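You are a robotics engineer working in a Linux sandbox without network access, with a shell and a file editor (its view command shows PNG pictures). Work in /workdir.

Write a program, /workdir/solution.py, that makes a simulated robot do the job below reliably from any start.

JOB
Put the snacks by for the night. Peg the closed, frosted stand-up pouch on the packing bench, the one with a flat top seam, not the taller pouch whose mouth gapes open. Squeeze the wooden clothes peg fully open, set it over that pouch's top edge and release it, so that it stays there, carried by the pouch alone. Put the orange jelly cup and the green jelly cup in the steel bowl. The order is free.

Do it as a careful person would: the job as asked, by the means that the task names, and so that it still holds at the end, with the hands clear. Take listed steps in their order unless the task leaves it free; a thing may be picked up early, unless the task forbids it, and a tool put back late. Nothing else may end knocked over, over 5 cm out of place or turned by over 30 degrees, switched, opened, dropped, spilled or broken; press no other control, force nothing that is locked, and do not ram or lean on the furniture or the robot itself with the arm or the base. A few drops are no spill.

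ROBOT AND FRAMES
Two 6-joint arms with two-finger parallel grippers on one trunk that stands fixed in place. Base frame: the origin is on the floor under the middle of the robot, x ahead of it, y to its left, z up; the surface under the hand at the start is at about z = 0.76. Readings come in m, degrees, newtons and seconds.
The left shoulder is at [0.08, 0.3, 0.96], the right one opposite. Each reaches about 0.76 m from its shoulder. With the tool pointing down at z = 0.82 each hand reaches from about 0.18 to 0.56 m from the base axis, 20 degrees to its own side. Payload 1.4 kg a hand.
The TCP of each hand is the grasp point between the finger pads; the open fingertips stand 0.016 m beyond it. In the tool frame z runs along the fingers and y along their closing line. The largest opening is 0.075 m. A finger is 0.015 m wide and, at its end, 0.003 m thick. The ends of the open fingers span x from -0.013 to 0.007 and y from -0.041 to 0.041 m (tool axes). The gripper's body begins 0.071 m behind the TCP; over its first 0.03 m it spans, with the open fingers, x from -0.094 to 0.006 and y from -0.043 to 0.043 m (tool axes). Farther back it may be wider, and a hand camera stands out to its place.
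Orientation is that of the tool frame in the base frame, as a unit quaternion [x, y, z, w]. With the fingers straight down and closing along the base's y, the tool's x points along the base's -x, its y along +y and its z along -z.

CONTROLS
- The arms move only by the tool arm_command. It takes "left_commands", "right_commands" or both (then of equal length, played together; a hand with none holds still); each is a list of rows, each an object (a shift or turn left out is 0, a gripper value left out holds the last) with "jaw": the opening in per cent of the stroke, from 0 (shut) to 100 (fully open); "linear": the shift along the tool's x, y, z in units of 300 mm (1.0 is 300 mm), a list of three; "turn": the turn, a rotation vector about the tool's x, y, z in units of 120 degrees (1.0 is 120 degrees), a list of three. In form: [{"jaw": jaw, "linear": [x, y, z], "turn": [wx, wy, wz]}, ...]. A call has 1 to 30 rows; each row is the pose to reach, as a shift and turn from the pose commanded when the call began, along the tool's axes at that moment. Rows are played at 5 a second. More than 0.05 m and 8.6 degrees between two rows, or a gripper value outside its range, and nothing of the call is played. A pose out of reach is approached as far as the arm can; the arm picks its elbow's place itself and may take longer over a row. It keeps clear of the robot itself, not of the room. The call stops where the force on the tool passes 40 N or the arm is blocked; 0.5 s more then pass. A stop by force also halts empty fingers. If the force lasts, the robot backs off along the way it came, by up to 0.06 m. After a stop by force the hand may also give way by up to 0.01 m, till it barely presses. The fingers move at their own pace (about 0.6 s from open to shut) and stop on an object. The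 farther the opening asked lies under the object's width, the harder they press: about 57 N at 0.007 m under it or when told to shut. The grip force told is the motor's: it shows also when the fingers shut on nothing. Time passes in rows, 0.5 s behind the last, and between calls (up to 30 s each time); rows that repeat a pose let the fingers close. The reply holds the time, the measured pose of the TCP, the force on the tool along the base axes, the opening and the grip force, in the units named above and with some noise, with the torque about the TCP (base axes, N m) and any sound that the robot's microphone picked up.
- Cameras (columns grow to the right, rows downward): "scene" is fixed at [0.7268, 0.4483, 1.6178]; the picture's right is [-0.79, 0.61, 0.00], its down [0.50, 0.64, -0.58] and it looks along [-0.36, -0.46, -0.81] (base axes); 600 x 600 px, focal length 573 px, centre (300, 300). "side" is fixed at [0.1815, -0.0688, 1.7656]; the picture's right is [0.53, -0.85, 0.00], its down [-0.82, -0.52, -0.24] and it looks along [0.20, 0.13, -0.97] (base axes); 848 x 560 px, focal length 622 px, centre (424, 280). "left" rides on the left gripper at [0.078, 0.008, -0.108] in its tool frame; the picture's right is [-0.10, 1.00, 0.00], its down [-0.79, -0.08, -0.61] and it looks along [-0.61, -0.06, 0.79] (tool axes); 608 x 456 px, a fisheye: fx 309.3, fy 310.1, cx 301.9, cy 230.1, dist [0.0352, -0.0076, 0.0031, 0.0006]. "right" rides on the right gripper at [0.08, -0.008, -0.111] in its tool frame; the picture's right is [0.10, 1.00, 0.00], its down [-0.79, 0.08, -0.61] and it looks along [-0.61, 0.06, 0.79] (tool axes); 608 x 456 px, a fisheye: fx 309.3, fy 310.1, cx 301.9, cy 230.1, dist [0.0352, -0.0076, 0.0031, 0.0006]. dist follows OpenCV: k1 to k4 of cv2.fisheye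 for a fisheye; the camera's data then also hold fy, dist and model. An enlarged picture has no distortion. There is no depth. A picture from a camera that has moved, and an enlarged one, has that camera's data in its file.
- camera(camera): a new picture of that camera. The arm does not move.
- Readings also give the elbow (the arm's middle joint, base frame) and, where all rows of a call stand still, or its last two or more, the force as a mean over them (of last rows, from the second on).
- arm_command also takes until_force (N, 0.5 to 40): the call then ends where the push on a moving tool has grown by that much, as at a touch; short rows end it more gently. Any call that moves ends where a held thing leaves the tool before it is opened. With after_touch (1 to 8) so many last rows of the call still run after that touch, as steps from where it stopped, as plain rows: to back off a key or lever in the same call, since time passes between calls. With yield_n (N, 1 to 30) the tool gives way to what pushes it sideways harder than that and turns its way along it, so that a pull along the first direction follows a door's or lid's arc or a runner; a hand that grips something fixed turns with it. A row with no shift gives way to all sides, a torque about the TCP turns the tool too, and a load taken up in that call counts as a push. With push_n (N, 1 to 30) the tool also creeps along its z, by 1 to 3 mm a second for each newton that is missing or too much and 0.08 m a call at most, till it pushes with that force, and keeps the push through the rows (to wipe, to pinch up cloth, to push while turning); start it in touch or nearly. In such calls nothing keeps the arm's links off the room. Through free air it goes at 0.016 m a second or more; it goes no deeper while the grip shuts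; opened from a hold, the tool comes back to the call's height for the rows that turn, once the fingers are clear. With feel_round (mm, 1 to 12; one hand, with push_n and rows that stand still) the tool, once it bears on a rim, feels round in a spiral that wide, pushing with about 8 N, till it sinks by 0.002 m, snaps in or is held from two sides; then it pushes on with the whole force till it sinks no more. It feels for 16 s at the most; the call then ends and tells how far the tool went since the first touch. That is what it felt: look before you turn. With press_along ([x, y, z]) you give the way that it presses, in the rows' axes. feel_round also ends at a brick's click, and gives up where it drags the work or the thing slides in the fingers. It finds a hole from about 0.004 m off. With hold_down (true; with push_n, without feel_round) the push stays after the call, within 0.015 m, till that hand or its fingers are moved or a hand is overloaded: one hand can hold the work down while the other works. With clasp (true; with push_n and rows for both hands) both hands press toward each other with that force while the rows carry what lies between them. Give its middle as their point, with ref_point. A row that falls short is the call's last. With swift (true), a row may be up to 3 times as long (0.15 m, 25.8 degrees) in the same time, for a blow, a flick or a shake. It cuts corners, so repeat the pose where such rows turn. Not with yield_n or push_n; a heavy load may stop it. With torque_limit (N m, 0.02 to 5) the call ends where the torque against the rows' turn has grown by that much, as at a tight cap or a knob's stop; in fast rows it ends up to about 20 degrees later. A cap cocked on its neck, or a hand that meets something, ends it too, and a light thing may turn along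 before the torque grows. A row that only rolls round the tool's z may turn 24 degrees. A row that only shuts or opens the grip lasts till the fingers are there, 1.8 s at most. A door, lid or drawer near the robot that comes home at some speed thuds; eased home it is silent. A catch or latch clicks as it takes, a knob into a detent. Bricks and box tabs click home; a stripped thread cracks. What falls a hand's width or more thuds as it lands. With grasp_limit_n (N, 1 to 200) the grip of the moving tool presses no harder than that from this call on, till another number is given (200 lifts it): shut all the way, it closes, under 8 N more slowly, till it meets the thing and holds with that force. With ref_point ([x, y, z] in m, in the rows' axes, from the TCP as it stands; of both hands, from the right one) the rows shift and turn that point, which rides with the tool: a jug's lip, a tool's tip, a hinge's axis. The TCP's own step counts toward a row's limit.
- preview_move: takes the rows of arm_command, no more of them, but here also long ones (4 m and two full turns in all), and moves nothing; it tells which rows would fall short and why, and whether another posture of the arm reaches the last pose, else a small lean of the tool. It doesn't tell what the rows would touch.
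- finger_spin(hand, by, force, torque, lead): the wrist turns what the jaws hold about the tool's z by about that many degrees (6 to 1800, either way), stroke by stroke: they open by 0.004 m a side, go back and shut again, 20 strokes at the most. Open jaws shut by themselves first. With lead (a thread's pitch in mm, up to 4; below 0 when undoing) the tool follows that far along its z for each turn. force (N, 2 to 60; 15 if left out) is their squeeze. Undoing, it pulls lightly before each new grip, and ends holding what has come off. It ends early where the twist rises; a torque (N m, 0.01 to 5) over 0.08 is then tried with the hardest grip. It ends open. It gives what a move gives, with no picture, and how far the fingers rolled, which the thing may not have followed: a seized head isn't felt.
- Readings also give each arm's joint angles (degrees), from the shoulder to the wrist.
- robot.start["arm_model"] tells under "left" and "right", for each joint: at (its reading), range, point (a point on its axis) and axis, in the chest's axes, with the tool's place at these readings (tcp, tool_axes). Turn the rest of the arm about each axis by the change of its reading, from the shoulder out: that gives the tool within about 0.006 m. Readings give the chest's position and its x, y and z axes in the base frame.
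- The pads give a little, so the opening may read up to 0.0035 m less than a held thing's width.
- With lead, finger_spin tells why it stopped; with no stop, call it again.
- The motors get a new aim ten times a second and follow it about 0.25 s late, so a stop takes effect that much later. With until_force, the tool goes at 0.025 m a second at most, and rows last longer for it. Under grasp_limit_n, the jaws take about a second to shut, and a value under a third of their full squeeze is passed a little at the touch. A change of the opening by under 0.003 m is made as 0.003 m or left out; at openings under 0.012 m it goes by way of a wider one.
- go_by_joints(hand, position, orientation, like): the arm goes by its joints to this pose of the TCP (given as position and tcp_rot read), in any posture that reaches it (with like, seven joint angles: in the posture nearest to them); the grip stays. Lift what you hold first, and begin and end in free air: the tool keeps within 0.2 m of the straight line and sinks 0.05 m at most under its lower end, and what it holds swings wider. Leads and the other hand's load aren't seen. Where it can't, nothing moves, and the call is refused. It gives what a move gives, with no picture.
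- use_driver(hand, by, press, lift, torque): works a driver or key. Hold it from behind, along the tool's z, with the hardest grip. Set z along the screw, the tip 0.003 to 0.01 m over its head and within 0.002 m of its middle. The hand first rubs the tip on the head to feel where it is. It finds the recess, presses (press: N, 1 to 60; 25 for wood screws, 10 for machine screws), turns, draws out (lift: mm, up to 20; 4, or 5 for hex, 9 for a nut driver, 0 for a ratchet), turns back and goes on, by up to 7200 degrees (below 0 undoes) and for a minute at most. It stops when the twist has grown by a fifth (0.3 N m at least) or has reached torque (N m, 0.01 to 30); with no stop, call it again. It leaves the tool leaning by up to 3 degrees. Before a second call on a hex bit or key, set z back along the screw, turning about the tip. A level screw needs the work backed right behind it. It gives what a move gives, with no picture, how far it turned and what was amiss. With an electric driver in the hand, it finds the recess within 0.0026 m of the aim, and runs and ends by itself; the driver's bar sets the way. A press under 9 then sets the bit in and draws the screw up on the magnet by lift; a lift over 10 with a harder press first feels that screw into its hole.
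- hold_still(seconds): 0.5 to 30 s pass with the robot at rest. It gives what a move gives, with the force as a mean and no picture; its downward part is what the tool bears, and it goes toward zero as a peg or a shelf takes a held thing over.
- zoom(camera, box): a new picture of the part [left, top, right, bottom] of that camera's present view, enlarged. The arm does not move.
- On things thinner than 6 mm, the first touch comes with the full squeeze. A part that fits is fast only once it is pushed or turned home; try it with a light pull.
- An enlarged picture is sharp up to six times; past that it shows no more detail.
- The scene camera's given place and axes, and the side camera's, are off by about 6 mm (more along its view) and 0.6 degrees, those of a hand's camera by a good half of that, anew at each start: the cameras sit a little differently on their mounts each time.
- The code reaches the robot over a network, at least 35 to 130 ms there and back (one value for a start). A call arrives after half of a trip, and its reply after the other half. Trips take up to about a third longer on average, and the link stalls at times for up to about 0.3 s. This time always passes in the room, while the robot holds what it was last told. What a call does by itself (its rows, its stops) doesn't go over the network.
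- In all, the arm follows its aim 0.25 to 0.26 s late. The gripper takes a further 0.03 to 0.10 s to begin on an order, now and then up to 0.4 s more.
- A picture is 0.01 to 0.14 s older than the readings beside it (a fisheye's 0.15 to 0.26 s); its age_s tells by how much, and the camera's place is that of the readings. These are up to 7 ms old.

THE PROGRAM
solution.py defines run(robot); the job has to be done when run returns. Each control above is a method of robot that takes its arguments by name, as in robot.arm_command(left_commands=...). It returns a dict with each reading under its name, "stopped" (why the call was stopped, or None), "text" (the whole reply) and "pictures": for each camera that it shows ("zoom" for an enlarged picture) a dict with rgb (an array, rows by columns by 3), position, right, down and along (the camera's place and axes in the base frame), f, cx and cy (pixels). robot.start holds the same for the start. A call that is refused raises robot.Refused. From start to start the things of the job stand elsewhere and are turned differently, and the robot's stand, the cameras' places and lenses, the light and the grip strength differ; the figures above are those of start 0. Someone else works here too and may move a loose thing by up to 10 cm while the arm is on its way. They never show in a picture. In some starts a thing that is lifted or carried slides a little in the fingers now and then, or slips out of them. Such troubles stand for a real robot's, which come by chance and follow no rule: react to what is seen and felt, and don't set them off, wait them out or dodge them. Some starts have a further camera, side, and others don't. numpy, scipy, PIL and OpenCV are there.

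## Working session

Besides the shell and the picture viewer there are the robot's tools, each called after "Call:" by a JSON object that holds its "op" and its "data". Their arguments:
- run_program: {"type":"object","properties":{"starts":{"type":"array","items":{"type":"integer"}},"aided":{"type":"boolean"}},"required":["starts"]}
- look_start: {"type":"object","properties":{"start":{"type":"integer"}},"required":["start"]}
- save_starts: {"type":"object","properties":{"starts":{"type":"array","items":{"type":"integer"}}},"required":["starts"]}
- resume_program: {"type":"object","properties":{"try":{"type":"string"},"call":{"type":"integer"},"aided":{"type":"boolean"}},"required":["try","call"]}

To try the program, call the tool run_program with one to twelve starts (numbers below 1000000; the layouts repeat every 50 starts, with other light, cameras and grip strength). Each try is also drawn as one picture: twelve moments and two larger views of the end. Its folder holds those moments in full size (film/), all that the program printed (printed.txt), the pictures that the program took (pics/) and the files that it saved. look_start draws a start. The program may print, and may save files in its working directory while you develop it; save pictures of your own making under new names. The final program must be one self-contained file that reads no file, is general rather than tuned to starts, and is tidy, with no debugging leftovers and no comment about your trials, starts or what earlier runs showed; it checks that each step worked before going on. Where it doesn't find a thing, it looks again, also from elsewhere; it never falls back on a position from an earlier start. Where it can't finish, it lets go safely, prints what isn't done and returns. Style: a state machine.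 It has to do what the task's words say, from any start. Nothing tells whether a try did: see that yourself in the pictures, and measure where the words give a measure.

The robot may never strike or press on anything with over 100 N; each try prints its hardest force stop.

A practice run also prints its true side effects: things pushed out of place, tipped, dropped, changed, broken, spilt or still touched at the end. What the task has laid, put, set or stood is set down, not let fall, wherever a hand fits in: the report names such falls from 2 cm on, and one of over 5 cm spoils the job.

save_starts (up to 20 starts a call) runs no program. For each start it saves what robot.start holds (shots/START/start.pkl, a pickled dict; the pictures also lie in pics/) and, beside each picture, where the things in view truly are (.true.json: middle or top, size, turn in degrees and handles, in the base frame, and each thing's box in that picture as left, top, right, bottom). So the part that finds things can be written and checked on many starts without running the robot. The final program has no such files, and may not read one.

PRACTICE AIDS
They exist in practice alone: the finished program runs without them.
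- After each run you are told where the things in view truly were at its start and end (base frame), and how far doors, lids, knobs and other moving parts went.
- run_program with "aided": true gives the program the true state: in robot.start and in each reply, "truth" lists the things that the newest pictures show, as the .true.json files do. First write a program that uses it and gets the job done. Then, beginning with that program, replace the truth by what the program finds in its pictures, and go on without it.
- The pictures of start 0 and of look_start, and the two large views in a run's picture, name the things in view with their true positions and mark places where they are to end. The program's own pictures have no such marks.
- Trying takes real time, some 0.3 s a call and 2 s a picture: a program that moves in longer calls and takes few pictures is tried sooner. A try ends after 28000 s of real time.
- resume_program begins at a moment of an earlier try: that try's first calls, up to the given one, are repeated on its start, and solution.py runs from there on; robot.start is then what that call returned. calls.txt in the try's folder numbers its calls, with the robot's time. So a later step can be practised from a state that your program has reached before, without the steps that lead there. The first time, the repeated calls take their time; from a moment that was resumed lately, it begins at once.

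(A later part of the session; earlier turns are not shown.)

```bash
cd /workdir && ls && wc -l src/*.py && cat src/a_geometry.py
```

```text
__pycache__
build.sh
dev.py
e1.py
e10.py
e11.py
e12.py
e13.py
e14.py
e2.py
e3.py
e4.py
e5.py
e6.py
e7.py
e8.py
e9.py
exp.sh
exp_head.py
kin.py
lab.py
mont.py
pics
rings.pkl
runs
shots
show.py
solution.py
src
start0
strip.py
t1.py
t10.py
t11.py
t12.py
t13.py
t2.py
t3.py
t4.py
t5.py
t6.py
t7.py
t8.py
t9.py
truth.py
v
  115 src/a_geometry.py
  336 src/b_vision.py
  210 src/c_arm.py
  229 src/d_plan.py
  361 src/e_job.py
   77 src/z_debug.py
 1328 total
"""Puts both jelly cups in the steel bowl and pegs the closed wafer-roll pouch.

Poses are 4 x 4 matrices in the base frame. Lengths are in metres, angles in degrees.
"""
import itertools

import cv2
import numpy as np
from scipy.ndimage import binary_fill_holes, map_coordinates
from scipy.optimize import least_squares
from scipy.spatial.transform import Rotation

# ------------------------------------------------------------------ geometry

X, Y, Z = 0, 1, 2
UP = np.array([0.0, 0.0, 1.0])
norm, inverse = np.linalg.norm, np.linalg.inv


def pose(position, rotation=np.eye(3)):
    position = np.asarray(position, float)
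    result = np.zeros(np.broadcast_shapes(position.shape[:-1], rotation.shape[:-2]) + (4, 4))
    result[..., :3, :3], result[..., :3, 3], result[..., 3, 3] = rotation, position, 1
    return result


def shift(x=0.0, y=0.0, z=0.0):
    return pose(np.stack(np.broadcast_arrays(x, y, z), -1))


def turn(axis, degrees):
    angle = np.radians(degrees)
    result = pose(np.zeros(np.shape(angle) + (3,)))
    i, j = (axis + 1) % 3, (axis + 2) % 3
    result[..., i, i] = result[..., j, j] = np.cos(angle)
    result[..., j, i], result[..., i, j] = np.sin(angle), -np.sin(angle)
    return result


def twist(step):
    """The pose for a shift (first three numbers) and a rotation vector (last three)."""
    return pose(step[:3], Rotation.from_rotvec(step[3:], degrees=True).as_matrix())


def untwist(frame):
    return np.r_[frame[:3, 3], Rotation.from_matrix(frame[:3, :3]).as_rotvec(degrees=True)]


def at(frame):
    return frame[..., :3, 3]


def carry(frame, points):
    """Points given in a frame, expressed in that frame's parent."""
    return np.asarray(points) @ np.swapaxes(frame[..., :3, :3], -1, -2) + at(frame)[..., None, :]


def heading(frame):
    return np.degrees(np.arctan2(frame[1, X], frame[0, X]))


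def level(frame, height):
    """The frame stood upright at a height, with its place and heading kept."""
    return shift(frame[X, 3], frame[Y, 3], height) @ turn(Z, heading(frame))


def apart(a, b):
    """The level distance between two poses."""
    return norm(at(a)[..., :2] - at(b)[..., :2], axis=-1)


def grid(*values):
    """All combinations of the values, one array for each argument."""
    return np.array(list(itertools.product(*values)), float).T


def circle(radius, height=0.0, count=36):
    return carry(turn(Z, np.arange(count) * 360 / count), [[radius, 0, height]])[:, 0]


# ------------------------------------------------------------------ the things of the job

BENCH = 0.76

# Jelly cup: stands on its flange. Origin in the middle of the flange.
CUP = [circle(0.0195, 0.0005),
       np.r_[circle(0.0145, 0.001), circle(0.012, 0.016), circle(0.007, 0.0225)]]

# Bowl: part of a sphere with a flat bottom. Origin in the middle of the rim.
BOWL_RIM, BOWL_SPHERE, BOWL_HEIGHT, BOWL_DEPTH = 0.1, 0.094, 0.09, 0.087

# Peg: origin at the hinge, x toward the mouth, y along the hinge.
PEG_HALF, PEG_OPEN = np.array([0.036, 0.005, 0.006]), 12.0

# Closed pouch: origin amid the upper ends of its wafer rolls, x along the seam.
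ROLLS_HEIGHT, SEAM_TOP, POUCH_HALF = 0.1045, 0.0555, np.array([0.065, 0.024, 0.08])
ROLL_ENDS = 0.001 * np.array([
    [-29.7, -12.5, -1.3], [-14.0, -11.7, -0.8], [0.3, -11.7, 0.0], [13.5, -10.7, -1.3],
    [32.0, -11.0, 1.3], [-38.0, 0.7, 0.1], [-21.2, -0.3, -0.3], [-8.6, 1.3, 0.7],
    [7.2, 0.4, 1.0], [23.2, -0.8, -1.3], [36.8, -1.2, -0.2], [-31.1, 11.5, -0.8],
    [-14.5, 11.3, 1.1], [0.1, 11.8, 0.2], [14.5, 10.5, 0.8], [29.4, 12.3, 0.7]])

# Heat sealer, only an obstacle: half size of its base, and its raised lever seen from there.
SEALER_HALF = np.array([0.16, 0.04, 0.04])
SEALER_LEVER = shift(-0.017, 0, 0.102) @ turn(Y, 20)


def peg_slats(opening=0.0):
    """The peg's two slats as convex pieces."""
    profile = [(0.036, 0), (0.036, 0.006), (-0.036, 0.006), (-0.036, 0.004), (0, 0)]
    slat = np.array([(x, y, z) for x, z in profile for y in (-0.005, 0.005)])
    slat = carry(turn(Y, -opening / 2), slat)
    return [slat, slat * [1, 1, -1]]
```

```bash
cd /workdir && cat src/b_vision.py
```

```text
# ------------------------------------------------------------------ seeing

COLOURS = {  # ranges of hue, saturation and value
    'green': ((118, 170), (0.42, 1), (0.12, 1)),
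    'orange': ((12, 36), (0.42, 1), (0.12, 1)),
    'wood': ((30, 55), (0.21, 0.8), (0.12, 1)),
    'rolls': ((62, 116), (0.25, 1), (0.15, 1)),
    'teal': ((165, 195), (0.25, 0.7), (0.2, 1)),
    'bench': ((196, 216), (0.33, 1), (0.2, 1)),
    'grey': ((0, 360), (0, 0.3), (0, 1)),
}
BENCH_BLUE = np.array([0.59, 1.0, 1.26])


class Lens:
    """A camera's place and projection."""

    def __init__(self, picture):
        self.data = picture
        self.size = np.array(picture['rgb'].shape[1::-1])
        self.frame = pose(picture['position'], np.stack([picture[k] for k in ('right', 'down', 'along')], 1))

    def project(self, points):
        local = (np.asarray(points) - at(self.frame)) @ self.frame[:3, :3]
        radius = norm(local[..., :2], axis=-1, keepdims=True) + 1e-12
        angle = np.minimum(np.arctan2(radius, local[..., 2:]), 1.5)
        if self.data.get('model') == 'fisheye':
            spread = angle * np.polyval([*self.data['dist'][::-1], 1], angle ** 2)
        else:
            spread = np.tan(angle)
        focal = [self.data['f'], self.data.get('fy', self.data['f'])]
        centre = [self.data['cx'] - 0.5, self.data['cy'] - 0.5]
        return local[..., :2] / radius * spread * focal + centre

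    def scale(self, point):
        """Pixels per metre at a point."""
        return self.data['f'] / norm(point - at(self.frame))

    def shows(self, points):
        pixels = self.project(points)
        return ((pixels > 1) & (pixels < self.size - 2)).all(-1)


class View(Lens):
    """A picture with its camera."""

    def __init__(self, picture, gain=1.0):
        super().__init__(picture)
        self.rgb = cv2.GaussianBlur(np.float32(picture['rgb'] * gain / 255), (0, 0), 0.7).clip(0, 1)
        self.hsv = cv2.cvtColor(self.rgb, cv2.COLOR_RGB2HSV)

    def read(self, image, points):
        """The image's values where the points appear, zero outside the picture."""
        pixels = np.moveaxis(self.project(points), -1, 0)[::-1]
        return map_coordinates(image, pixels, np.float32, order=1)

    def flatten(self, image, frame, half, step):
        """The image laid onto a square in the frame's xy plane."""
        ticks = np.arange(-round(half / step), round(half / step) + 1) * step
        x, y = np.meshgrid(ticks, ticks)
        return self.read(image, carry(frame, np.stack([x, y, 0 * x], -1)))

    def colour(self, name):
        low, high = np.array(COLOURS[name], float).T
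        return cv2.inRange(self.hsv, low, high) // 255


def white_balance(picture):
    """Gains that bring the bench's blue close to its usual hue."""
    view = View(picture)
    blue = view.rgb[cv2.inRange(view.hsv, (185, 0.3, 0.35), (225, 0.8, 1)) > 0]
    if len(blue) < 1000:
        return np.ones(3)
    blue = np.median(blue, 0)
    return (BENCH_BLUE * blue[1] / blue) ** 0.85


def disc(radius):
    return cv2.getStructuringElement(cv2.MORPH_ELLIPSE, (2 * int(round(radius)) + 1,) * 2)


def grow(mask, pixels):
    return cv2.dilate(mask.astype(np.uint8), disc(pixels))


def blobs(view, colour, height, around, half, step=0.001):
    """Patches of a colour on a level plane, as (pose, length, width, area)."""
    plane = shift(around[0], around[1], height)
    flat = (view.flatten(view.colour(colour), plane, half, step) > 0.5).astype(np.uint8)
    flat = cv2.morphologyEx(flat, cv2.MORPH_CLOSE, np.ones((3, 3)))
    for contour in cv2.findContours(flat, cv2.RETR_EXTERNAL, cv2.CHAIN_APPROX_SIMPLE)[0]:
        (column, row), sides, angle = cv2.minAreaRect(contour)
        place = plane @ shift(column * step - half, row * step - half)
        yield (place @ turn(Z, angle + 90 * (sides[1] > sides[0])), max(sides) * step,
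               min(sides) * step, cv2.contourArea(contour) * step ** 2)


def outline(view, pieces, frame, spacing):
    """Points, in the body's frame, on the outline of a body made of convex pieces."""
    flats = [view.project(carry(frame, piece)).astype(np.float32) for piece in pieces]
    hulls = [cv2.convexHull(flat, returnPoints=False)[:, 0] for flat in flats]
    result = []
    for k, (piece, hull) in enumerate(zip(pieces, hulls)):
        points = np.concatenate([np.linspace(a, b, int(norm(b - a) / spacing) + 1, endpoint=False)
                                 for a, b in zip(piece[hull], piece[np.roll(hull, 1)])])
        others = [flats[j][hulls[j]] for j in range(len(pieces)) if j != k]
        result += [point for point, pixel in zip(points, view.project(carry(frame, points)))
                   if all(cv2.pointPolygonTest(other, tuple(pixel), True) < -1 for other in others)]
    return np.array(result)


def soften(errors):
    """Residuals whose squares grow only slowly for outliers."""
    return np.sign(errors) * np.sqrt(np.log1p(errors ** 2))


def refine(residuals, start):
    """Least squares on parameters that are counted in their own standard deviations."""
    def total(x):
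        return np.r_[residuals(x), x]

    def slope(x):
        return np.stack([(total(x + d) - total(x - d)) / 0.02 for d in 0.01 * np.eye(len(x))], 1)

    return least_squares(total, start, slope, method='lm', max_nfev=25).x


def fit_outline(view, mask, hidden, pieces, guess, doubt, grain=0.0004):
    """Moves a body until its outline lies on the mask's edge.

    doubt: how far the guess may be off, as a twist in the body's frame.
    Returns the pose and the share of the outline that agrees with the picture.
    """
    mask = mask.astype(np.uint8)
    edge = (cv2.distanceTransform(1 - mask, cv2.DIST_L2, 0) - cv2.distanceTransform(mask, cv2.DIST_L2, 0)
            + mask - 0.5) / view.scale(at(guess))
    grain = max(grain, 0.8 / view.scale(at(guess)))
    step, doubt = np.zeros(6), np.array(doubt, float)
    for tolerance in (8 * grain, 3 * grain, grain, grain):
        frame = guess @ twist(step * doubt)
        every = outline(view, pieces, frame, 3 * grain)
        placed = carry(frame, every)
        points = every[view.shows(placed) & (view.read(hidden, placed) < 0.5)]
        if len(points) < 12:
            return guess, 0.0

        def errors(step):
            return view.read(edge, carry(guess @ twist(step * doubt), points))

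        step = refine(lambda step: 12 / np.sqrt(len(points)) * soften(errors(step) / tolerance), step)
    agreeing = np.sum(abs(errors(step)) < 2 * grain)
    return guess @ twist(step * doubt), agreeing / max(len(points), 0.5 * len(every))


def rough_cups(view, colour, around, half):
    """Patches that may be the cup, those with bare bench around them first."""
    cups = [pose([*at(place)[:2], BENCH]) for place, length, width, area
            in blobs(view, colour, BENCH + 0.008, around, half)
            if 0.02 < length < 0.06 and width > 0.014 and area > 0.0002]
    middle = grid(*[np.linspace(-0.012, 0.012, 7)] * 2, [0.012]).T
    cups = [cup for cup in cups if np.percentile(view.read(view.hsv[..., 1], carry(cup, middle)), 85) > 0.58]
    return sorted(cups, key=lambda cup: -view.read(view.colour('bench'), carry(cup, circle(0.04))).mean())


def rough_pegs(view, around, half):
    return [place for place, length, width, area in blobs(view, 'wood', BENCH + 0.006, around, half)
            if 0.048 < length < 0.095 and 0.006 < width < 0.028 and area > 0.55 * length * width]


def rough_pouches(view, around, half):
    return [pose([*at(place)[:2], BENCH + ROLLS_HEIGHT]) for place, length, width, area
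            in blobs(view, 'rolls', BENCH + 0.065, around, half, 0.002) if area > 0.0012 and length < 0.25]


def rough_bowls(view, around, half, step=0.004):
    """The circle on the rim's level that is grey inside and coloured outside."""
    plane = shift(around[0], around[1], BENCH + BOWL_HEIGHT)
    grey, wide = view.colour('grey'), half + 0.12
    inside, outside = (view.flatten(image, plane, wide, step) for image in (grey, 1 - grey))
    count, middle = round(half / step), len(inside) // 2

    def window(image, point):
        column, row = middle + np.round(point[:2] / step).astype(int)
        return image[row - count:row + count + 1, column - count:column + count + 1]

    votes = np.mean([window(inside, 0.92 * point) * window(outside, 1.08 * point)
                     for point in circle(BOWL_RIM)], 0)
    row, column = np.unravel_index(votes.argmax(), votes.shape)
    return [plane @ shift((column - count) * step, (row - count) * step)] if votes.max() > 0.35 else []


def find_sealer(views):
    """The middle of the sealer's teal base, or None."""
    base = SEALER_HALF * grid(np.linspace(-1, 1, 12), (-1, 0, 1), (-1, 0, 1)).T
    lever = carry(SEALER_LEVER, grid(np.linspace(-0.05, 0.15, 10), (-0.015, 0, 0.015), (-0.01, 0.01)).T)
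    x, y = grid(np.arange(0.5, 1.0, 0.01), np.arange(-0.7, 0.0, 0.01))
    places = shift(x, y, BENCH + SEALER_HALF[Z])
    points = carry(places, np.r_[base, lever])
    votes = sum(view.read(view.colour('teal') - view.colour('bench').astype(np.float32), points).mean(1)
                for view in views)
    return places[votes.argmax()] if votes.max() > 0.1 else None


def fit_cup(view, colour, guess, doubt):
    scale = view.scale(at(guess))
    near = np.zeros(view.rgb.shape[:2], np.uint8)
    cv2.circle(near, np.int32(view.project(at(guess) + 0.008 * UP)), int(0.03 * scale), 1, -1)
    body = cv2.morphologyEx(view.colour(colour) & near, cv2.MORPH_CLOSE, disc(0.002 * scale))
    body = binary_fill_holes(body)
    near = grow(body, 0.004 * scale)
    mask = binary_fill_holes(body | near & (view.rgb[..., 0] > 0.62 * view.rgb[..., 2]))
    return fit_outline(view, mask, 0 * near, CUP, guess, doubt, 0.0005)


def fit_bowl(view, guess, doubt):
    grey = cv2.morphologyEx(view.colour('grey'), cv2.MORPH_CLOSE, disc(0.004 * view.scale(at(guess))))
    return fit_outline(view, grey, 0 * grey, [circle(BOWL_RIM, count=72)], guess, doubt, 0.0015)


def wood_masks(view, scale):
    """Where the peg is, and where something dark may hide it."""
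    wood = cv2.morphologyEx(view.colour('wood'), cv2.MORPH_OPEN, disc(0.0003 * scale))
    wood = binary_fill_holes(grow(wood, 2) & (view.rgb[..., 0] > 0.95 * view.rgb[..., 2]))
    return wood, cv2.erode(np.uint8(~wood & (view.hsv[..., 2] < 0.4)), disc(0.0007 * scale))


def fit_peg(view, guess, doubt, opening=0.0):
    wood, hidden = wood_masks(view, view.scale(at(guess)))
    return fit_outline(view, wood, hidden, peg_slats(opening), guess, doubt, 0.0003)


def fork_evidence(view, peg):
    """Above zero if the gap between the peg's tails shows at its -x end, below if at its +x end."""
    facing = np.sign(carry(inverse(peg), [at(view.frame)])[0, Y]) * PEG_HALF[Y]

    def shade(along, across):
        points = grid(along, [facing], across).T
        return np.log(view.read(view.rgb[..., 0], carry(peg, points)) + 0.05)

    oddness = []
    for end in (-1, 1):
        wood = np.median(shade(end * np.linspace(0.006, 0.014, 9), (-0.004, -0.003, 0.003, 0.004)))
        gap = shade(end * np.linspace(0.02, 0.034, 15), (-0.002, -0.0015, -0.001, 0.001, 0.0015, 0.002))
        oddness.append(np.mean(abs(gap - wood)))
    return oddness[0] - oddness[1]


def match_peg(view, guess, reach, opening=0.0):
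    """Slides the peg across the line of sight to where it covers the most wood."""
    scale = view.scale(at(guess))
    wood, hidden = wood_masks(view, scale)
    score = np.where(wood, 1, np.where(hidden, 0, -1)).astype(np.float32)
    best = -np.inf, guess
    ticks = np.arange(-reach, reach + 1e-6, 0.0015)
    moves = grid(ticks, ticks, [0]).T @ view.frame[:3, :3].T
    for angle in (-8, -4, 0, 4, 8):
        turned = guess @ turn(Y, angle)
        inside = np.concatenate([(slat[:, None] + slat[None]).reshape(-1, 3) / 2 for slat in peg_slats(opening)])
        inside = 0.8 * inside + 0.2 * inside * [1, 0, 1]
        outside = grid(np.linspace(-0.04, 0.04, 11), [0], (-0.012, 0.012)).T
        outside = np.r_[outside, grid((-0.042, 0.042), [0], np.linspace(-0.005, 0.005, 5)).T]
        votes = sum(sign * view.read(score, carry(turned, points) + moves[:, None]).mean(1)
                    for sign, points in ((1, inside), (-0.6, outside)))
        if votes.max() > best[0]:
            best = votes.max(), pose(moves[votes.argmax()]) @ turned
    return best[1]


def find_fingertips(view, tool, width):
    """Where the corners of both fingertips appear, near where they should be; or None."""
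    blue, green, red = view.rgb[..., 2], view.rgb[..., 1], view.rgb[..., 0]
    brightness = view.hsv[..., 2] + 3 * np.maximum(np.maximum(red, green) - blue - 0.04, 0)
    half, step, tips = 0.016, 0.0001, []
    for side in (-1, 1):
        plane = tool @ shift(0.006, side * (width / 2 + 0.0016), 0.016) @ turn(Y, -31)
        flat = view.flatten(brightness, plane, half, step)
        dark = np.uint8(flat < np.mean(np.percentile(flat, (2, 60))))
        labels = cv2.connectedComponents(cv2.morphologyEx(dark, cv2.MORPH_OPEN, disc(3)))[1]
        base = labels[:, 0][labels[:, 0] > 0]
        if not len(base):
            return None
        rows, columns = np.nonzero(labels == np.bincount(base).argmax())
        seen = np.array([columns.max(), rows[columns > columns.max() - 8].mean()]) * step - half
        tips.append((at(plane), at(plane @ shift(*seen))))
    return np.swapaxes(tips, 0, 1)


def ring_likeness(view, frame, half, step):
    """How much each spot of a square in the frame's xy plane looks like the end of a wafer roll."""
    flat = view.flatten(view.rgb[..., 1] - 0.6 * view.rgb[..., 2], frame, half, step)
    ticks = np.arange(-round(0.006 / step), round(0.006 / step) + 1) * step
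    radius = np.hypot(*np.meshgrid(ticks, ticks))
    hole, wall = radius < 0.0031, (radius > 0.0039) & (radius < 0.006)

    def mean(image, where):
        return cv2.filter2D(image, -1, np.float32(where / where.sum()))

    variance = np.maximum(mean(flat ** 2, hole | wall) - mean(flat, hole | wall) ** 2, 0)
    return (mean(flat, wall) - mean(flat, hole)) / (2.2 * np.sqrt(variance + 1.5e-4))


def match_pouch(view, guess, reach, headings, step=0.0005):
    """Slides and turns the pattern of roll ends around a guess to where it fits best."""
    likeness = cv2.dilate(ring_likeness(view, guess, reach + 0.045, step), disc(0.0012 / step))
    count, middle, best = round(reach / step), len(likeness) // 2, (-1, guess)
    for angle in headings:
        spots = middle + np.round(carry(turn(Z, angle), ROLL_ENDS)[:, :2] / step).astype(int)
        votes = sum(likeness[r - count:r + count + 1, c - count:c + count + 1] for c, r in spots) / len(spots)
        row, column = np.unravel_index(votes.argmax(), votes.shape)
        if votes.max() > best[0]:
            best = votes.max(), guess @ shift((column - count) * step, (row - count) * step) @ turn(Z, angle)
    return best[1]


def fit_pouch(view, guess, doubt, step=0.0002):
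    """Refines the pouch's pose on its roll ends; returns it and the share of them that agree."""
    x, doubt = np.zeros(6), np.array(doubt, float)
    for reach in (0.003, 0.002, 0.0015):
        frame, count, ends, spots = guess @ twist(x * doubt), round(reach / step), [], []
        for end in ROLL_ENDS:
            likeness = ring_likeness(view, frame @ pose(end), reach + 0.006, step)[30:-30, 30:-30]
            row, column = np.unravel_index(likeness.argmax(), likeness.shape)
            if likeness.max() > 0.5:
                ends.append(end)
                spots.append(end + [(column - count) * step, (row - count) * step, 0])
        if len(ends) < 5:
            return guess, 0.0
        pixels = view.project(carry(frame, spots))

        def errors(x):
            return (view.project(carry(guess @ twist(x * doubt), ends)) - pixels) / view.scale(at(guess))

        x = refine(lambda x: 4 * soften(errors(x).ravel() / (0.25 * reach)), x)
    return guess @ twist(x * doubt), np.sum(norm(errors(x), axis=1) < 0.0007) / len(ROLL_ENDS)
```

```bash
cd /workdir && cat src/c_arm.py src/d_plan.py
```

```text
# ------------------------------------------------------------------ the arms

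class Setback(Exception):
    """A step did not work; the job goes on from a safe state."""


UPPER_ARM, FOREARM, WRIST, CRANK, HAND = 0.264, (0.245, 0.06), 0.074, 0.044, 0.1663
LIMITS = np.array([[-148, 173], [-88, 118], [2, 175], [-88, 88], [2, 178], [-118, 118]])
PLAY = np.array([0.17, 0.52, 0.24, 0.24, 0.2, 0.3])  # how far each joint stops short of its aim
HOME = np.array([-5.0, 3, 82, 78, 90, 0])
STROKE = 0.075
CAMERA = np.array([0.08, 0, -0.11])
FINGERS_DOWN = turn(Y, 180)

# Balls that cover the hand: x, y, z in the tool frame and radius. A finger's y counts from its pad.
FINGER_BALLS = 0.001 * np.array([
    (4, 2, 14, 2), (-4, 2, 14, 2), (3, 3, 4, 3.5), (-13, 3, 4, 3.5), (2, 5, -8, 5), (-23, 5, -8, 5),
    (-1, 8, -25, 8), (-22, 8, -25, 9), (-45, 8, -28, 8), (-5, 12, -45, 12), (-33, 12, -45, 13),
    (-60, 10, -42, 11), (-85, 10, -48, 10)])
BODY_BALLS = 0.001 * np.array(
    [(x, y, -68, 25) for x in (-76, -44, -12) for y in (-38, 0, 38)]
    + [(-44, 0, z, 38) for z in (-110, -150, -190, -230)]
    + [(-85, 0, -100, 25), (25, 0, -126, 16), (55, 0, -122, 16), (87, 0, -119, 28)])


class Arm:
    """Kinematics, body model and motion of one arm."""

    def __init__(self, link, name):
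        self.link, self.name, self.side = link, name, 1 if name == 'left' else -1
        self.command, self.lead = self.tool, np.zeros(6)  # lead: how far the aim is into each joint's play
        self.held = None

    @property
    def tool(self):
        readings = self.link.readings
        rotation = Rotation.from_quat(readings[f'{self.name}_tcp_rot']).as_matrix()
        return pose(readings[f'{self.name}_position'], rotation)

    @property
    def joints(self):
        return self.solve(self.tool)[0]

    @property
    def width(self):
        return self.link.readings[f'{self.name}_width']

    def frames(self, joints):
        """The frames of shoulder, elbow, wrist, knuckle and tool."""
        q, side = np.moveaxis(joints, -1, 0), self.side
        shoulder = shift(0.06, 0.3 * side, 0.96) @ turn(Z, -side * q[0]) @ shift(0.02)
        elbow = shoulder @ turn(Y, q[1]) @ shift(z=UPPER_ARM)
        wrist = elbow @ turn(Y, q[2] - 90) @ shift(FOREARM[0], 0, FOREARM[1])
        knuckle = wrist @ turn(Y, q[3]) @ shift(WRIST)
        tool = knuckle @ turn(Z, side * (q[4] - 90)) @ turn(X, -side * q[5]) @ turn(Y, 90) @ shift(CRANK, 0, HAND)
        return shoulder, elbow, wrist, knuckle, tool

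    def solve(self, tool):
        """Joint angles for tool poses, and the slack left: degrees to a limit or millimetres of reach."""
        knuckle = at(tool @ shift(-CRANK, 0, -HAND)) - [0.06, 0.3 * self.side, 0.96]
        yaw = np.degrees(np.arctan2(knuckle[..., Y], knuckle[..., X]))
        local = turn(Z, -yaw) @ tool
        pitch = np.arctan2(-local[..., Z, Z], local[..., X, Z])
        out = norm(knuckle[..., :2], axis=-1) - 0.02 - WRIST * np.cos(pitch)
        up = knuckle[..., Z] + WRIST * np.sin(pitch)
        span, fore = np.hypot(out, up), np.hypot(*FOREARM)
        bend = np.arccos(np.clip((span ** 2 - UPPER_ARM ** 2 - fore ** 2) / (2 * UPPER_ARM * fore), -1, 1))
        lift = np.degrees(np.arctan2(out, up) - np.arctan2(fore * np.sin(bend), UPPER_ARM + fore * np.cos(bend)))
        elbow = np.degrees(bend + np.arctan2(FOREARM[1], FOREARM[0]))
        swing = np.degrees(np.arcsin(np.clip(local[..., Y, Z], -1, 1)))
        rest = turn(Z, -swing) @ turn(Y, -np.degrees(pitch)) @ local @ turn(Y, -90)
        roll = np.degrees(np.arctan2(rest[..., Z, Y], rest[..., Y, Y]))
        joints = np.stack([-self.side * yaw, lift, elbow, np.degrees(pitch) + 90 - lift - elbow,
                           90 + self.side * swing, -self.side * roll], -1)
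        room = np.minimum(joints - LIMITS[:, 0], LIMITS[:, 1] - joints).min(-1)
        return joints, np.minimum(room, 1000 * (UPPER_ARM + fore - span))

    def balls(self, joints, width, load=None):
        """Middles and radii of balls that cover the hand and its load, then nine for the limbs."""
        shoulder, elbow, wrist, knuckle, tool = self.frames(joints)
        finger = FINGER_BALLS + [0, width / 2, 0, 0]
        hand = np.r_[np.stack([finger, finger * [1, -1, 1, 1]], 1).reshape(-1, 4), BODY_BALLS]
        if load is not None:
            hand = np.r_[hand, load.balls]
        limbs = [at(a) + (at(b) - at(a)) * share for a, b in ((shoulder, elbow), (elbow, wrist))
                 for share in (0.25, 0.5, 0.75, 1)] + [at(knuckle @ shift(z=0.065))]
        radii = np.r_[hand[:, 3] + 0.04 * norm(hand[:, :3], axis=1), np.full(len(limbs), 0.055)]
        return np.concatenate([carry(tool, hand[:, :3]), np.stack(limbs, -2)], -2), radii

    def play(self, poses, jaw=None, **options):
        """Sends the poses as rows. Returns why the robot stopped, or None."""
        for first in range(0, len(poses), 30):
            steps = [untwist(inverse(self.command) @ target) for target in poses[first:first + 30]]
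            rows = [{'linear': list(step[:3] / 0.3), 'turn': list(step[3:] / 120)} for step in steps]
            if jaw is not None:
                rows[0]['jaw'] = jaw
            stopped = self.link.move(**{f'{self.name}_commands': rows}, **options)
            if stopped:
                self.command, self.lead = self.tool, np.zeros(6)
                return stopped
            aims = np.array([self.command, *poses[first:first + 30]])
            for change in np.diff(self.solve(aims)[0], axis=0):
                self.lead = np.clip(self.lead + change, -PLAY, PLAY)
            self.command = aims[-1]
        return None

    def follow(self, stations, pace=1.0, **options):
        """Goes through the joint positions, easing in and out. Returns why it stopped, or None."""
        path = through([self.solve(self.command)[0], *stations], 40)
        tools = self.frames(path)[-1]
        steps = np.array([untwist(step) for step in inverse(tools[:-1]) @ tools[1:]])
        rows = np.maximum(norm(steps[:, :3], axis=1) / 0.03, norm(steps[:, 3:], axis=1) / 5.2) / pace
        clock = np.r_[0, np.cumsum(rows + 1e-9)]
        count = int(clock[-1]) + 1
        times = clock[-1] * (1 - np.cos(np.pi * np.r_[1:count + 1, count] / count)) / 2
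        joints = np.stack([np.interp(times, clock, angle) for angle in path.T], -1)
        return self.play(self.frames(joints)[-1], **options)

    def advance(self, changes, pace=0.5, **options):
        """Turns the joints by a series of changes, aiming farther by the play of those that reverse."""
        aims, lead = [self.solve(self.command)[0]], self.lead
        for change in changes:
            slack = np.where(abs(change) > 0.005, np.sign(change) * PLAY - lead, 0)
            aims += [aims[-1] + slack, aims[-1] + slack + change]
            lead = lead + slack
        return self.follow(aims[1:], pace, **options)

    def line(self, goal, pace=0.5, **options):
        """Goes straight to a pose."""
        start = self.tool
        step = untwist(inverse(start) @ goal)
        count = int(norm(step[:3]) / 0.015) + 1
        path, slack = self.solve(np.array([start @ twist(step * k / count) for k in range(count + 1)]))
        if slack[-1] < 0:
            raise Setback(f'the {self.name} arm cannot reach')
        return self.advance(np.diff(path, axis=0) * (np.ptp(path, axis=0) > 0.07), pace, **options)

    def creep(self, point, rise, across, shove):
        """Moves a point of the tool up and along a level direction; the wrist alone makes the latter."""
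        here = self.joints
        change = self.solve(shift(z=rise) @ self.tool)[0] - here
        spots = at(self.frames(here + np.r_[np.zeros((1, 6)), 0.1 * np.eye(6)])[-1] @ point)
        effect = (spots[1:] - spots[0]) @ across / 0.1 * [0, 0, 0, 1, 1, 0]
        effect[abs(effect) < 0.45 * abs(effect).max()] = 0
        return self.advance([change + shove * effect / (effect @ effect)], 0.2)

    def place(self, goal, within=0.002, pace=0.5):
        """Goes straight to a pose and corrects until the readings agree."""
        for _ in range(5):
            error = untwist(inverse(self.tool) @ goal)
            if norm(error[:3]) < within and norm(error[3:]) < 1.5:
                return
            stopped = self.line(goal, pace)
            if stopped:
                raise Setback(f'the {self.name} arm stopped: {stopped}')

    def grip(self, width, force=200):
        self.play([self.command] * 3, 100 * width / STROKE, grasp_limit_n=force)
        return self.width


def through(stations, count):
    """Evenly spaced joint positions along a chain of stations."""
    legs = [np.linspace(a, b, count, endpoint=False) for a, b in zip(stations, stations[1:])]
    return np.concatenate([*legs, stations[-1:]])


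class Link:
    """The robot's latest readings, and its cameras with their corrections."""

    def __init__(self, robot):
        self.robot, self.readings = robot, robot.start
        self.arms = {name: Arm(self, name) for name in ('left', 'right')}
        pictures = robot.start['pictures']
        self.fixed = [name for name in ('side', 'scene') if name in pictures]
        self.gains = {name: white_balance(picture) for name, picture in pictures.items()}
        self.lenses = {name: Lens(picture) for name, picture in pictures.items()}
        self.mounts = {name: inverse(arm.tool) @ self.lenses[name].frame for name, arm in self.arms.items()}
        self.offsets = {name: np.zeros(3) for name in pictures}  # of a hand's camera: in the tool frame

    def move(self, **arguments):
        self.readings = self.robot.arm_command(**arguments)
        return self.readings['stopped']

    def correct(self, camera, frame):
        axes = self.arms[camera].tool[:3, :3] if camera in self.arms else np.eye(3)
        return pose(axes @ self.offsets[camera]) @ frame

    def lens(self, camera):
        lens = Lens(self.lenses[camera].data)
        if camera in self.arms:
            lens.frame = self.arms[camera].tool @ self.mounts[camera]
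        lens.frame = self.correct(camera, lens.frame)
        return lens

    def look(self, camera, point=None, radius=None):
        """A new picture: the whole view, or enlarged around a point."""
        if point is None:
            picture = self.robot.camera(camera=camera)['pictures'][camera]
        else:
            lens = self.lens(camera)
            half = np.clip(radius * lens.scale(point), 20, lens.size.min() / 2)
            middle = np.clip(lens.project(point), half, lens.size - half)
            box = [int(edge) for edge in (*(middle - half), *(middle + half))]
            picture = self.robot.zoom(camera=camera, box=box)['pictures']['zoom']
        view = View(picture, self.gains[camera])
        view.frame = self.correct(camera, view.frame)
        return view


# ------------------------------------------------------------------ planning

CUPS = ('green', 'orange')
BOXES = {  # boxes that cover each thing: frame and half size
    'green': [(shift(z=0.011), (0.018, 0.018, 0.012))],
    'orange': [(shift(z=0.011), (0.018, 0.018, 0.012))],
    'peg': [(shift(), PEG_HALF)],
    'pouch': [(shift(z=SEAM_TOP - 0.08), (0.066, 0.003, 0.08)), (shift(z=SEAM_TOP - 0.098), (0.064, 0.024, 0.062))],
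    'sealer': [(shift(), SEALER_HALF + 0.015), (SEALER_LEVER, (0.18, 0.04, 0.035))],
}
SHELF = shift(0.02, 0, 0.8), (0.11, 0.4, 0.16)  # carries the arms


def box_distance(frame, half, points):
    beyond = abs(carry(inverse(frame), points)) - half
    return norm(np.maximum(beyond, 0), axis=-1) + np.minimum(beyond.max(-1), 0)


def distance_to(name, frame, points):
    if name != 'bowl':
        return np.min([box_distance(frame @ part, half, points) for part, half in BOXES[name]], 0)
    local = points - at(frame)
    out, up = norm(local[..., :2], axis=-1), local[..., Z]
    wall = abs(np.minimum(BOWL_SPHERE - np.hypot(out, up + 0.003), up + BOWL_DEPTH))
    return np.minimum(np.hypot(out - 0.097, up) - 0.003, np.where(up < 0, wall, 1))


class Held:
    """A thing in a hand, with its pose in the tool frame."""

    def __init__(self, name, grip, squeezed=False):
        self.name, self.grip, self.squeezed = name, grip, squeezed
        if name == 'peg':
            middles, radius = grid(np.linspace(-0.03, 0.03, 5), [0], [0]).T, 0.006
        else:
            middles, radius = np.r_[circle(0.015, 0.003, 8), [[0, 0, 0.017]]], 0.005
        self.balls = np.c_[carry(grip, middles), np.full(len(middles), radius)]


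class Planner:
    """Knows where the things stand, and picks poses and routes that keep clear of them."""

    def __init__(self, arms):
        self.arms = arms
        self.places = {}
        self.map_frame, self.bare = shift(0.5, 0, BENCH), np.zeros((201, 201), np.uint8)

    def other(self, arm):
        return next(other for other in self.arms.values() if other is not arm)

    def map_bench(self, view):
        self.bare |= view.flatten(view.colour('bench'), self.map_frame, 0.5, 0.005) > 0.5

    def bare_around(self, points):
        """How far the bench is bare around points on it."""
        reach = cv2.distanceTransform(cv2.morphologyEx(self.bare, cv2.MORPH_CLOSE, disc(3)), cv2.DIST_L2, 5)
        cells = (points - at(self.map_frame))[..., 1::-1] / 0.005 + 100
        return 0.005 * map_coordinates(reach, np.moveaxis(cells, -1, 0), order=1)

    def room(self, points, skip=()):
        """The distance from points to the nearest thing."""
        gaps = [distance_to(name, frame, points) for name, frame in self.places.items() if name not in skip]
        return np.min([np.ones(points.shape[:-1]), *gaps], 0)

    def clearance(self, arm, joints, width, skip=()):
        """The arm's least gap to anything; skipping the bench spares only fingertips and load."""
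        middles, radii = arm.balls(joints, width, None if 'load' in skip else arm.held)
        gaps = np.minimum(self.room(middles, skip),
                          middles[..., Z] - BENCH + 0.025 * ('bench' in skip) * (radii < 0.009))
        gaps[..., :-9] = np.minimum(gaps[..., :-9], box_distance(*SHELF, middles[..., :-9, :]))
        if 'arm' not in skip:
            other = self.other(arm)
            gaps = np.minimum(gaps, ball_distance(middles, *other.balls(other.joints, other.width, other.held)) - 0.015)
        return (gaps - radii).min(-1)

    def merit(self, arm, paths, width, skip=(), need=0.006, want=0.03):
        """Rates candidate paths (candidate, step, pose) by slack and clearance; -inf where unfit."""
        joints, slack = arm.solve(paths)
        slack, merit = slack.min(1), np.full(len(paths), -np.inf)
        reachable = np.flatnonzero(slack > 3)
        for some in np.array_split(reachable, len(reachable) // 300 + 1):
            gap = self.clearance(arm, joints[some], width, skip).min(1, initial=1)
            merit[some] = np.where(gap > need, 2 * np.minimum(gap / want, 1) + np.minimum(slack[some] / 18, 1) * 1.5
                                   - 3.5, -np.inf)
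        return merit

    def route(self, arm, goal, skip=()):
        """The shortest of a few chains of joint positions to the goal that keeps clear."""
        start = arm.joints
        need = min(0.035, *self.clearance(arm, np.array([start, goal]), arm.width, skip)) - 0.004
        lifts = np.array([(0, -a, -b, 0, 0, 0) for a, b in ((0, 0), (8, 0), (8, 8), (20, 0), (15, 15), (32, 10))])
        chains = [[start, start + a, *middle, goal + b, goal] for middle in ([], [HOME]) for a in lifts for b in lifts]
        chains.sort(key=lambda chain: norm(np.diff(chain, axis=0) * [1, 1, 1, 0.5, 0.5, 0.3], axis=1).sum())
        best = 0.002, None
        for chain in chains:
            path = through(chain, 15)
            gap = self.clearance(arm, path, arm.width, skip).min()
            if gap > min(need, best[0]) and arm.solve(arm.frames(path)[-1])[1].min() > 0:
                if gap > need:
                    return chain[1:]
                best = gap, chain[1:]
        if best[1] is None:
            raise Setback(f'no clear way for the {arm.name} arm')
        return best[1]

    def vantage(self, arm, point, cost, distances=(0.26, 0.32), skip=()):
        """A pose well clear of everything from which the hand's camera sees a point."""
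        yaw, tilt, roll, aim, away = grid(range(-135, 136, 15), range(0, 61, 10), range(-90, 91, 30), (8, 20), distances)
        sights = pose(point) @ turn(Z, yaw) @ FINGERS_DOWN @ turn(Y, -tilt) @ turn(Z, roll)
        tools = sights @ shift(z=-away) @ turn(Y, aim) @ pose(-CAMERA)
        rays = carry(sights, grid([0], [0], -np.linspace(0.02, 0.25, 12)).T)
        merit = self.merit(arm, tools[:, None], arm.width, need=0.035, want=0.07)
        merit -= cost(-sights[:, :3, Z]) + 3 * (self.room(rays, skip).min(1) < 0.025)
        merit -= norm(arm.solve(tools)[0] - arm.joints, axis=1) / 200
        return pick(merit, tools)

    def grasp(self, arm, name):
        """The tool's pose on a cup, or on the mouth half of the peg."""
        if name == 'peg':
            yaw, tilt, roll = grid((0, 180), range(-35, 36, 5), (-14, -7, 0, 7, 14))
            spots, height, cost = shift(0.02, 0, -PEG_HALF[Z]), 0.0015, abs(tilt) / 40 + yaw / 600 + abs(roll) / 10
        else:
            yaw, tilt, roll = grid(range(0, 360, 10), range(-20, 41, 10), [0])
            spots, height, cost = shift(0.0), 0.005, abs(tilt - 20) / 60
        axes = turn(Z, yaw) @ FINGERS_DOWN @ turn(X, roll) @ turn(Y, -tilt)
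        corners = [(x, y, z) for x, z in ((0.006, 0), (-0.005, 0), (-0.024, -0.02)) for y in (-0.008, 0.008)]
        tips = shift(z=height - carry(axes, corners)[..., Z].min(1)) @ axes @ shift(z=-0.016)
        pads = carry(tips, [(-0.001, 0, 0.011)])[:, 0] * [1, 1, 0]
        tools = self.places[name] @ spots @ pose(-pads) @ tips
        merit = self.merit(arm, tools[:, None] @ shift(z=-np.array([0, 0.025, 0.05])), OPENING[name], (name, 'bench'))
        return pick(merit - cost - abs(arm.solve(tools)[0][:, 5]) / 300, tools)

    def into_bowl(self, arm, grip, skip=()):
        """The tool's pose for letting go of a cup just over the inside of the bowl, and the way in."""
        bowl = self.places['bowl']
        outward = at(bowl) - at(arm.frames(HOME)[0])
        facing = pose(at(bowl)) @ turn(Z, np.degrees(np.arctan2(outward[Y], outward[X])))
        out, aside, yaw, tilt, roll = grid((0, -0.018, -0.033, -0.045, -0.055, -0.063), (-0.022, 0, 0.022), (-20, 0, 20),
                                           range(10, 61, 5), (-110, -90, -60, -30, 0, 30, 60, 90, 110))
        axes = turn(Z, yaw) @ FINGERS_DOWN @ turn(Y, -tilt) @ turn(Z, roll)
        cups = axes @ grip
        cups = shift(out, aside) @ pose(-carry(cups, [(0, 0, 0.008)])[:, 0]) @ cups
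        points = carry(cups, np.concatenate([piece[::3] for piece in CUP]))
        floor = np.maximum(-0.003 - np.sqrt(np.maximum(BOWL_SPHERE ** 2 - (points[..., :2] ** 2).sum(-1), 0)), -BOWL_DEPTH)
        height = (floor - points[..., Z]).max(1) + 0.006
        tools = facing @ shift(z=height) @ cups @ inverse(grip)
        ways = shift(z=np.array([0, 0.02, 0.05, 0.09])) @ tools[:, None] @ shift(z=-np.array([0, 0, 0.01, 0.025]))
        merit = self.merit(arm, ways, OPENING['green'] - 0.008, ('bench', 'load', *skip), need=0.0, want=0.015)
        merit -= (height + BOWL_DEPTH) / 0.015 + (1 - cups[:, Z, Z]) + 0.3 * (aside == 0)
        return pick(merit, ways)

    def onto_bench(self, arm, near):
        """The tool's pose for setting its load on bare bench, close to a point."""
        x, y, yaw, tilt = grid(np.arange(0.3, 0.51, 0.025), np.arange(-0.25, 0.26, 0.03), range(-120, 121, 20),
                               range(-30, 31, 10))
        spots = shift(x, y, BENCH)
        free = np.minimum(self.bare_around(at(spots)), self.room(at(spots) + 0.01 * UP) - 0.01)
        spots, free, yaw, tilt = (values[free > 0.04] for values in (spots, free, yaw, tilt))
        loads = turn(Z, yaw) @ FINGERS_DOWN @ turn(Y, -tilt) @ arm.held.grip
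        loads = pose(-at(loads)) @ loads
        shape = np.concatenate(peg_slats() if arm.held.name == 'peg' else CUP)
        height = -carry(loads, shape)[..., Z].min(1)
        tools = spots @ shift(z=height) @ loads @ inverse(arm.held.grip)
        cost = norm(at(spots)[:, :2] - near, axis=1) / 0.15 + height / 0.004 - np.minimum(free, 0.08) / 0.03
        some = np.argsort(cost)[:1500]
        ways = shift(z=np.array([0, 0.06])) @ tools[some, None]
        return pick(self.merit(arm, ways, OPENING[arm.held.name], ('bench',)) - cost[some], tools[some])

    def onto_pouch(self, arm, grip):
        """The peg's pose on the seam, in the pouch's frame."""
        flip, along, lean, tip, skew = grid((0, 180), (0.01, 0.02, 0.03), range(-18, 19, 6), (-5, 0, 5), (-4, 0, 4))
        seats = (turn(Z, flip) @ shift(-along, 0, SEAM_TOP) @ turn(Z, 90 + skew) @ turn(Y, 90 + tip) @ turn(Z, lean)
                 @ shift(PEG_DEPTH - PEG_HALF[X]))
        tools = self.places['pouch'] @ seats @ inverse(grip)
        ways = np.stack([tools, shift(z=PEG_DEPTH + 0.015) @ tools, tools @ shift(z=-0.03)], 1)
        merit = self.merit(arm, ways, 0.02, ('peg', 'arm', 'load'), want=0.02)
        merit -= abs(lean) / 12 + along / 0.04 + (abs(tip) + abs(skew)) / 6 + 2 * (1 - self.rolls_in_sight(ways[:, 1]))
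        return pick(merit, seats)

    def rolls_in_sight(self, tool):
        """The share of the roll ends that a hand's camera has in its picture."""
        ends = carry(inverse(tool) @ self.places['pouch'], ROLL_ENDS) - CAMERA
        return np.mean(ends[..., X] < 0.02 * ends[..., Z], -1)

    def meeting(self, giver, taker, grip):
        """The peg's pose for passing it from the giver's hold to the taker's grip on its tails."""
        random = np.random.default_rng(0)
        pegs = pose(random.uniform((0.3, -0.2, 0.84), (0.48, 0.15, 1.02), (40000, 3)),
                    Rotation.random(40000, random_state=random).as_matrix())
        gives = pegs[:, None] @ inverse(giver.held.grip) @ shift(z=-np.array([0, 0.05]))
        takes = pegs[:, None] @ inverse(grip) @ shift(z=-np.array([0, 0.06]))
        sight = at(pegs) - at(takes[:, 0] @ pose(CAMERA))
        fit = (giver.solve(gives)[1].min(1) > 8) & (taker.solve(takes)[1].min(1) > 8) & (sight[:, Z] < -0.04)
        pegs, gives, takes, sight = pegs[fit], gives[fit], takes[fit], sight[fit]
        behind = at(pegs) + sight * ((BENCH - at(pegs)[:, Z]) / sight[:, Z])[:, None]
        backdrop = np.minimum(self.bare_around(behind),
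                              self.room(np.linspace(at(pegs), behind, 6, axis=1)).min(1))
        merit = (self.merit(giver, gives, 0.03, ('arm',), 0.025, 0.05) + self.merit(taker, takes, 0.03, ('arm',), 0.025, 0.05)
                 + np.minimum(backdrop, 0.1) / 0.05 - (at(pegs)[:, Z] - BENCH) / 0.2
                 + np.minimum(self.bare_around(at(pegs)), 0.08) / 0.06)
        for k in np.argsort(-merit)[:300]:
            balls = [arm.balls(arm.solve(tools[k, 0])[0], 0.02) for arm, tools in ((giver, gives), (taker, takes))]
            (middles, radii), (others, sizes) = [(m[r > 0.02], r[r > 0.02]) for m, r in balls]
            if np.isfinite(merit[k]) and (ball_distance(middles, others, sizes) - radii).min() > 0.022:
                return pegs[k]
        raise Setback('the hands cannot meet')


def ball_distance(points, middles, radii):
    squares = (points ** 2).sum(-1)[..., None] - 2 * points @ middles.T + (middles ** 2).sum(-1)
    return (np.sqrt(np.maximum(squares, 0)) - radii).min(-1)


def pick(merits, options):
    """The best merit and its option; the merit is -inf if none is fit."""
    if not len(merits):
        return -np.inf, None
    return merits.max(), options[merits.argmax()]


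OPENING = {'green': 0.052, 'orange': 0.052, 'peg': 0.028}
PEG_DEPTH = 0.017  # how far the peg's mouth goes over the seam


def tail_grip(slant):
    """The peg's pose in a hand that pinches its tails, slanting toward the camera's side."""
    return shift(0.003, 0, 0.015) @ turn(Y, slant - 90) @ turn(X, -90) @ shift(0.013)
```

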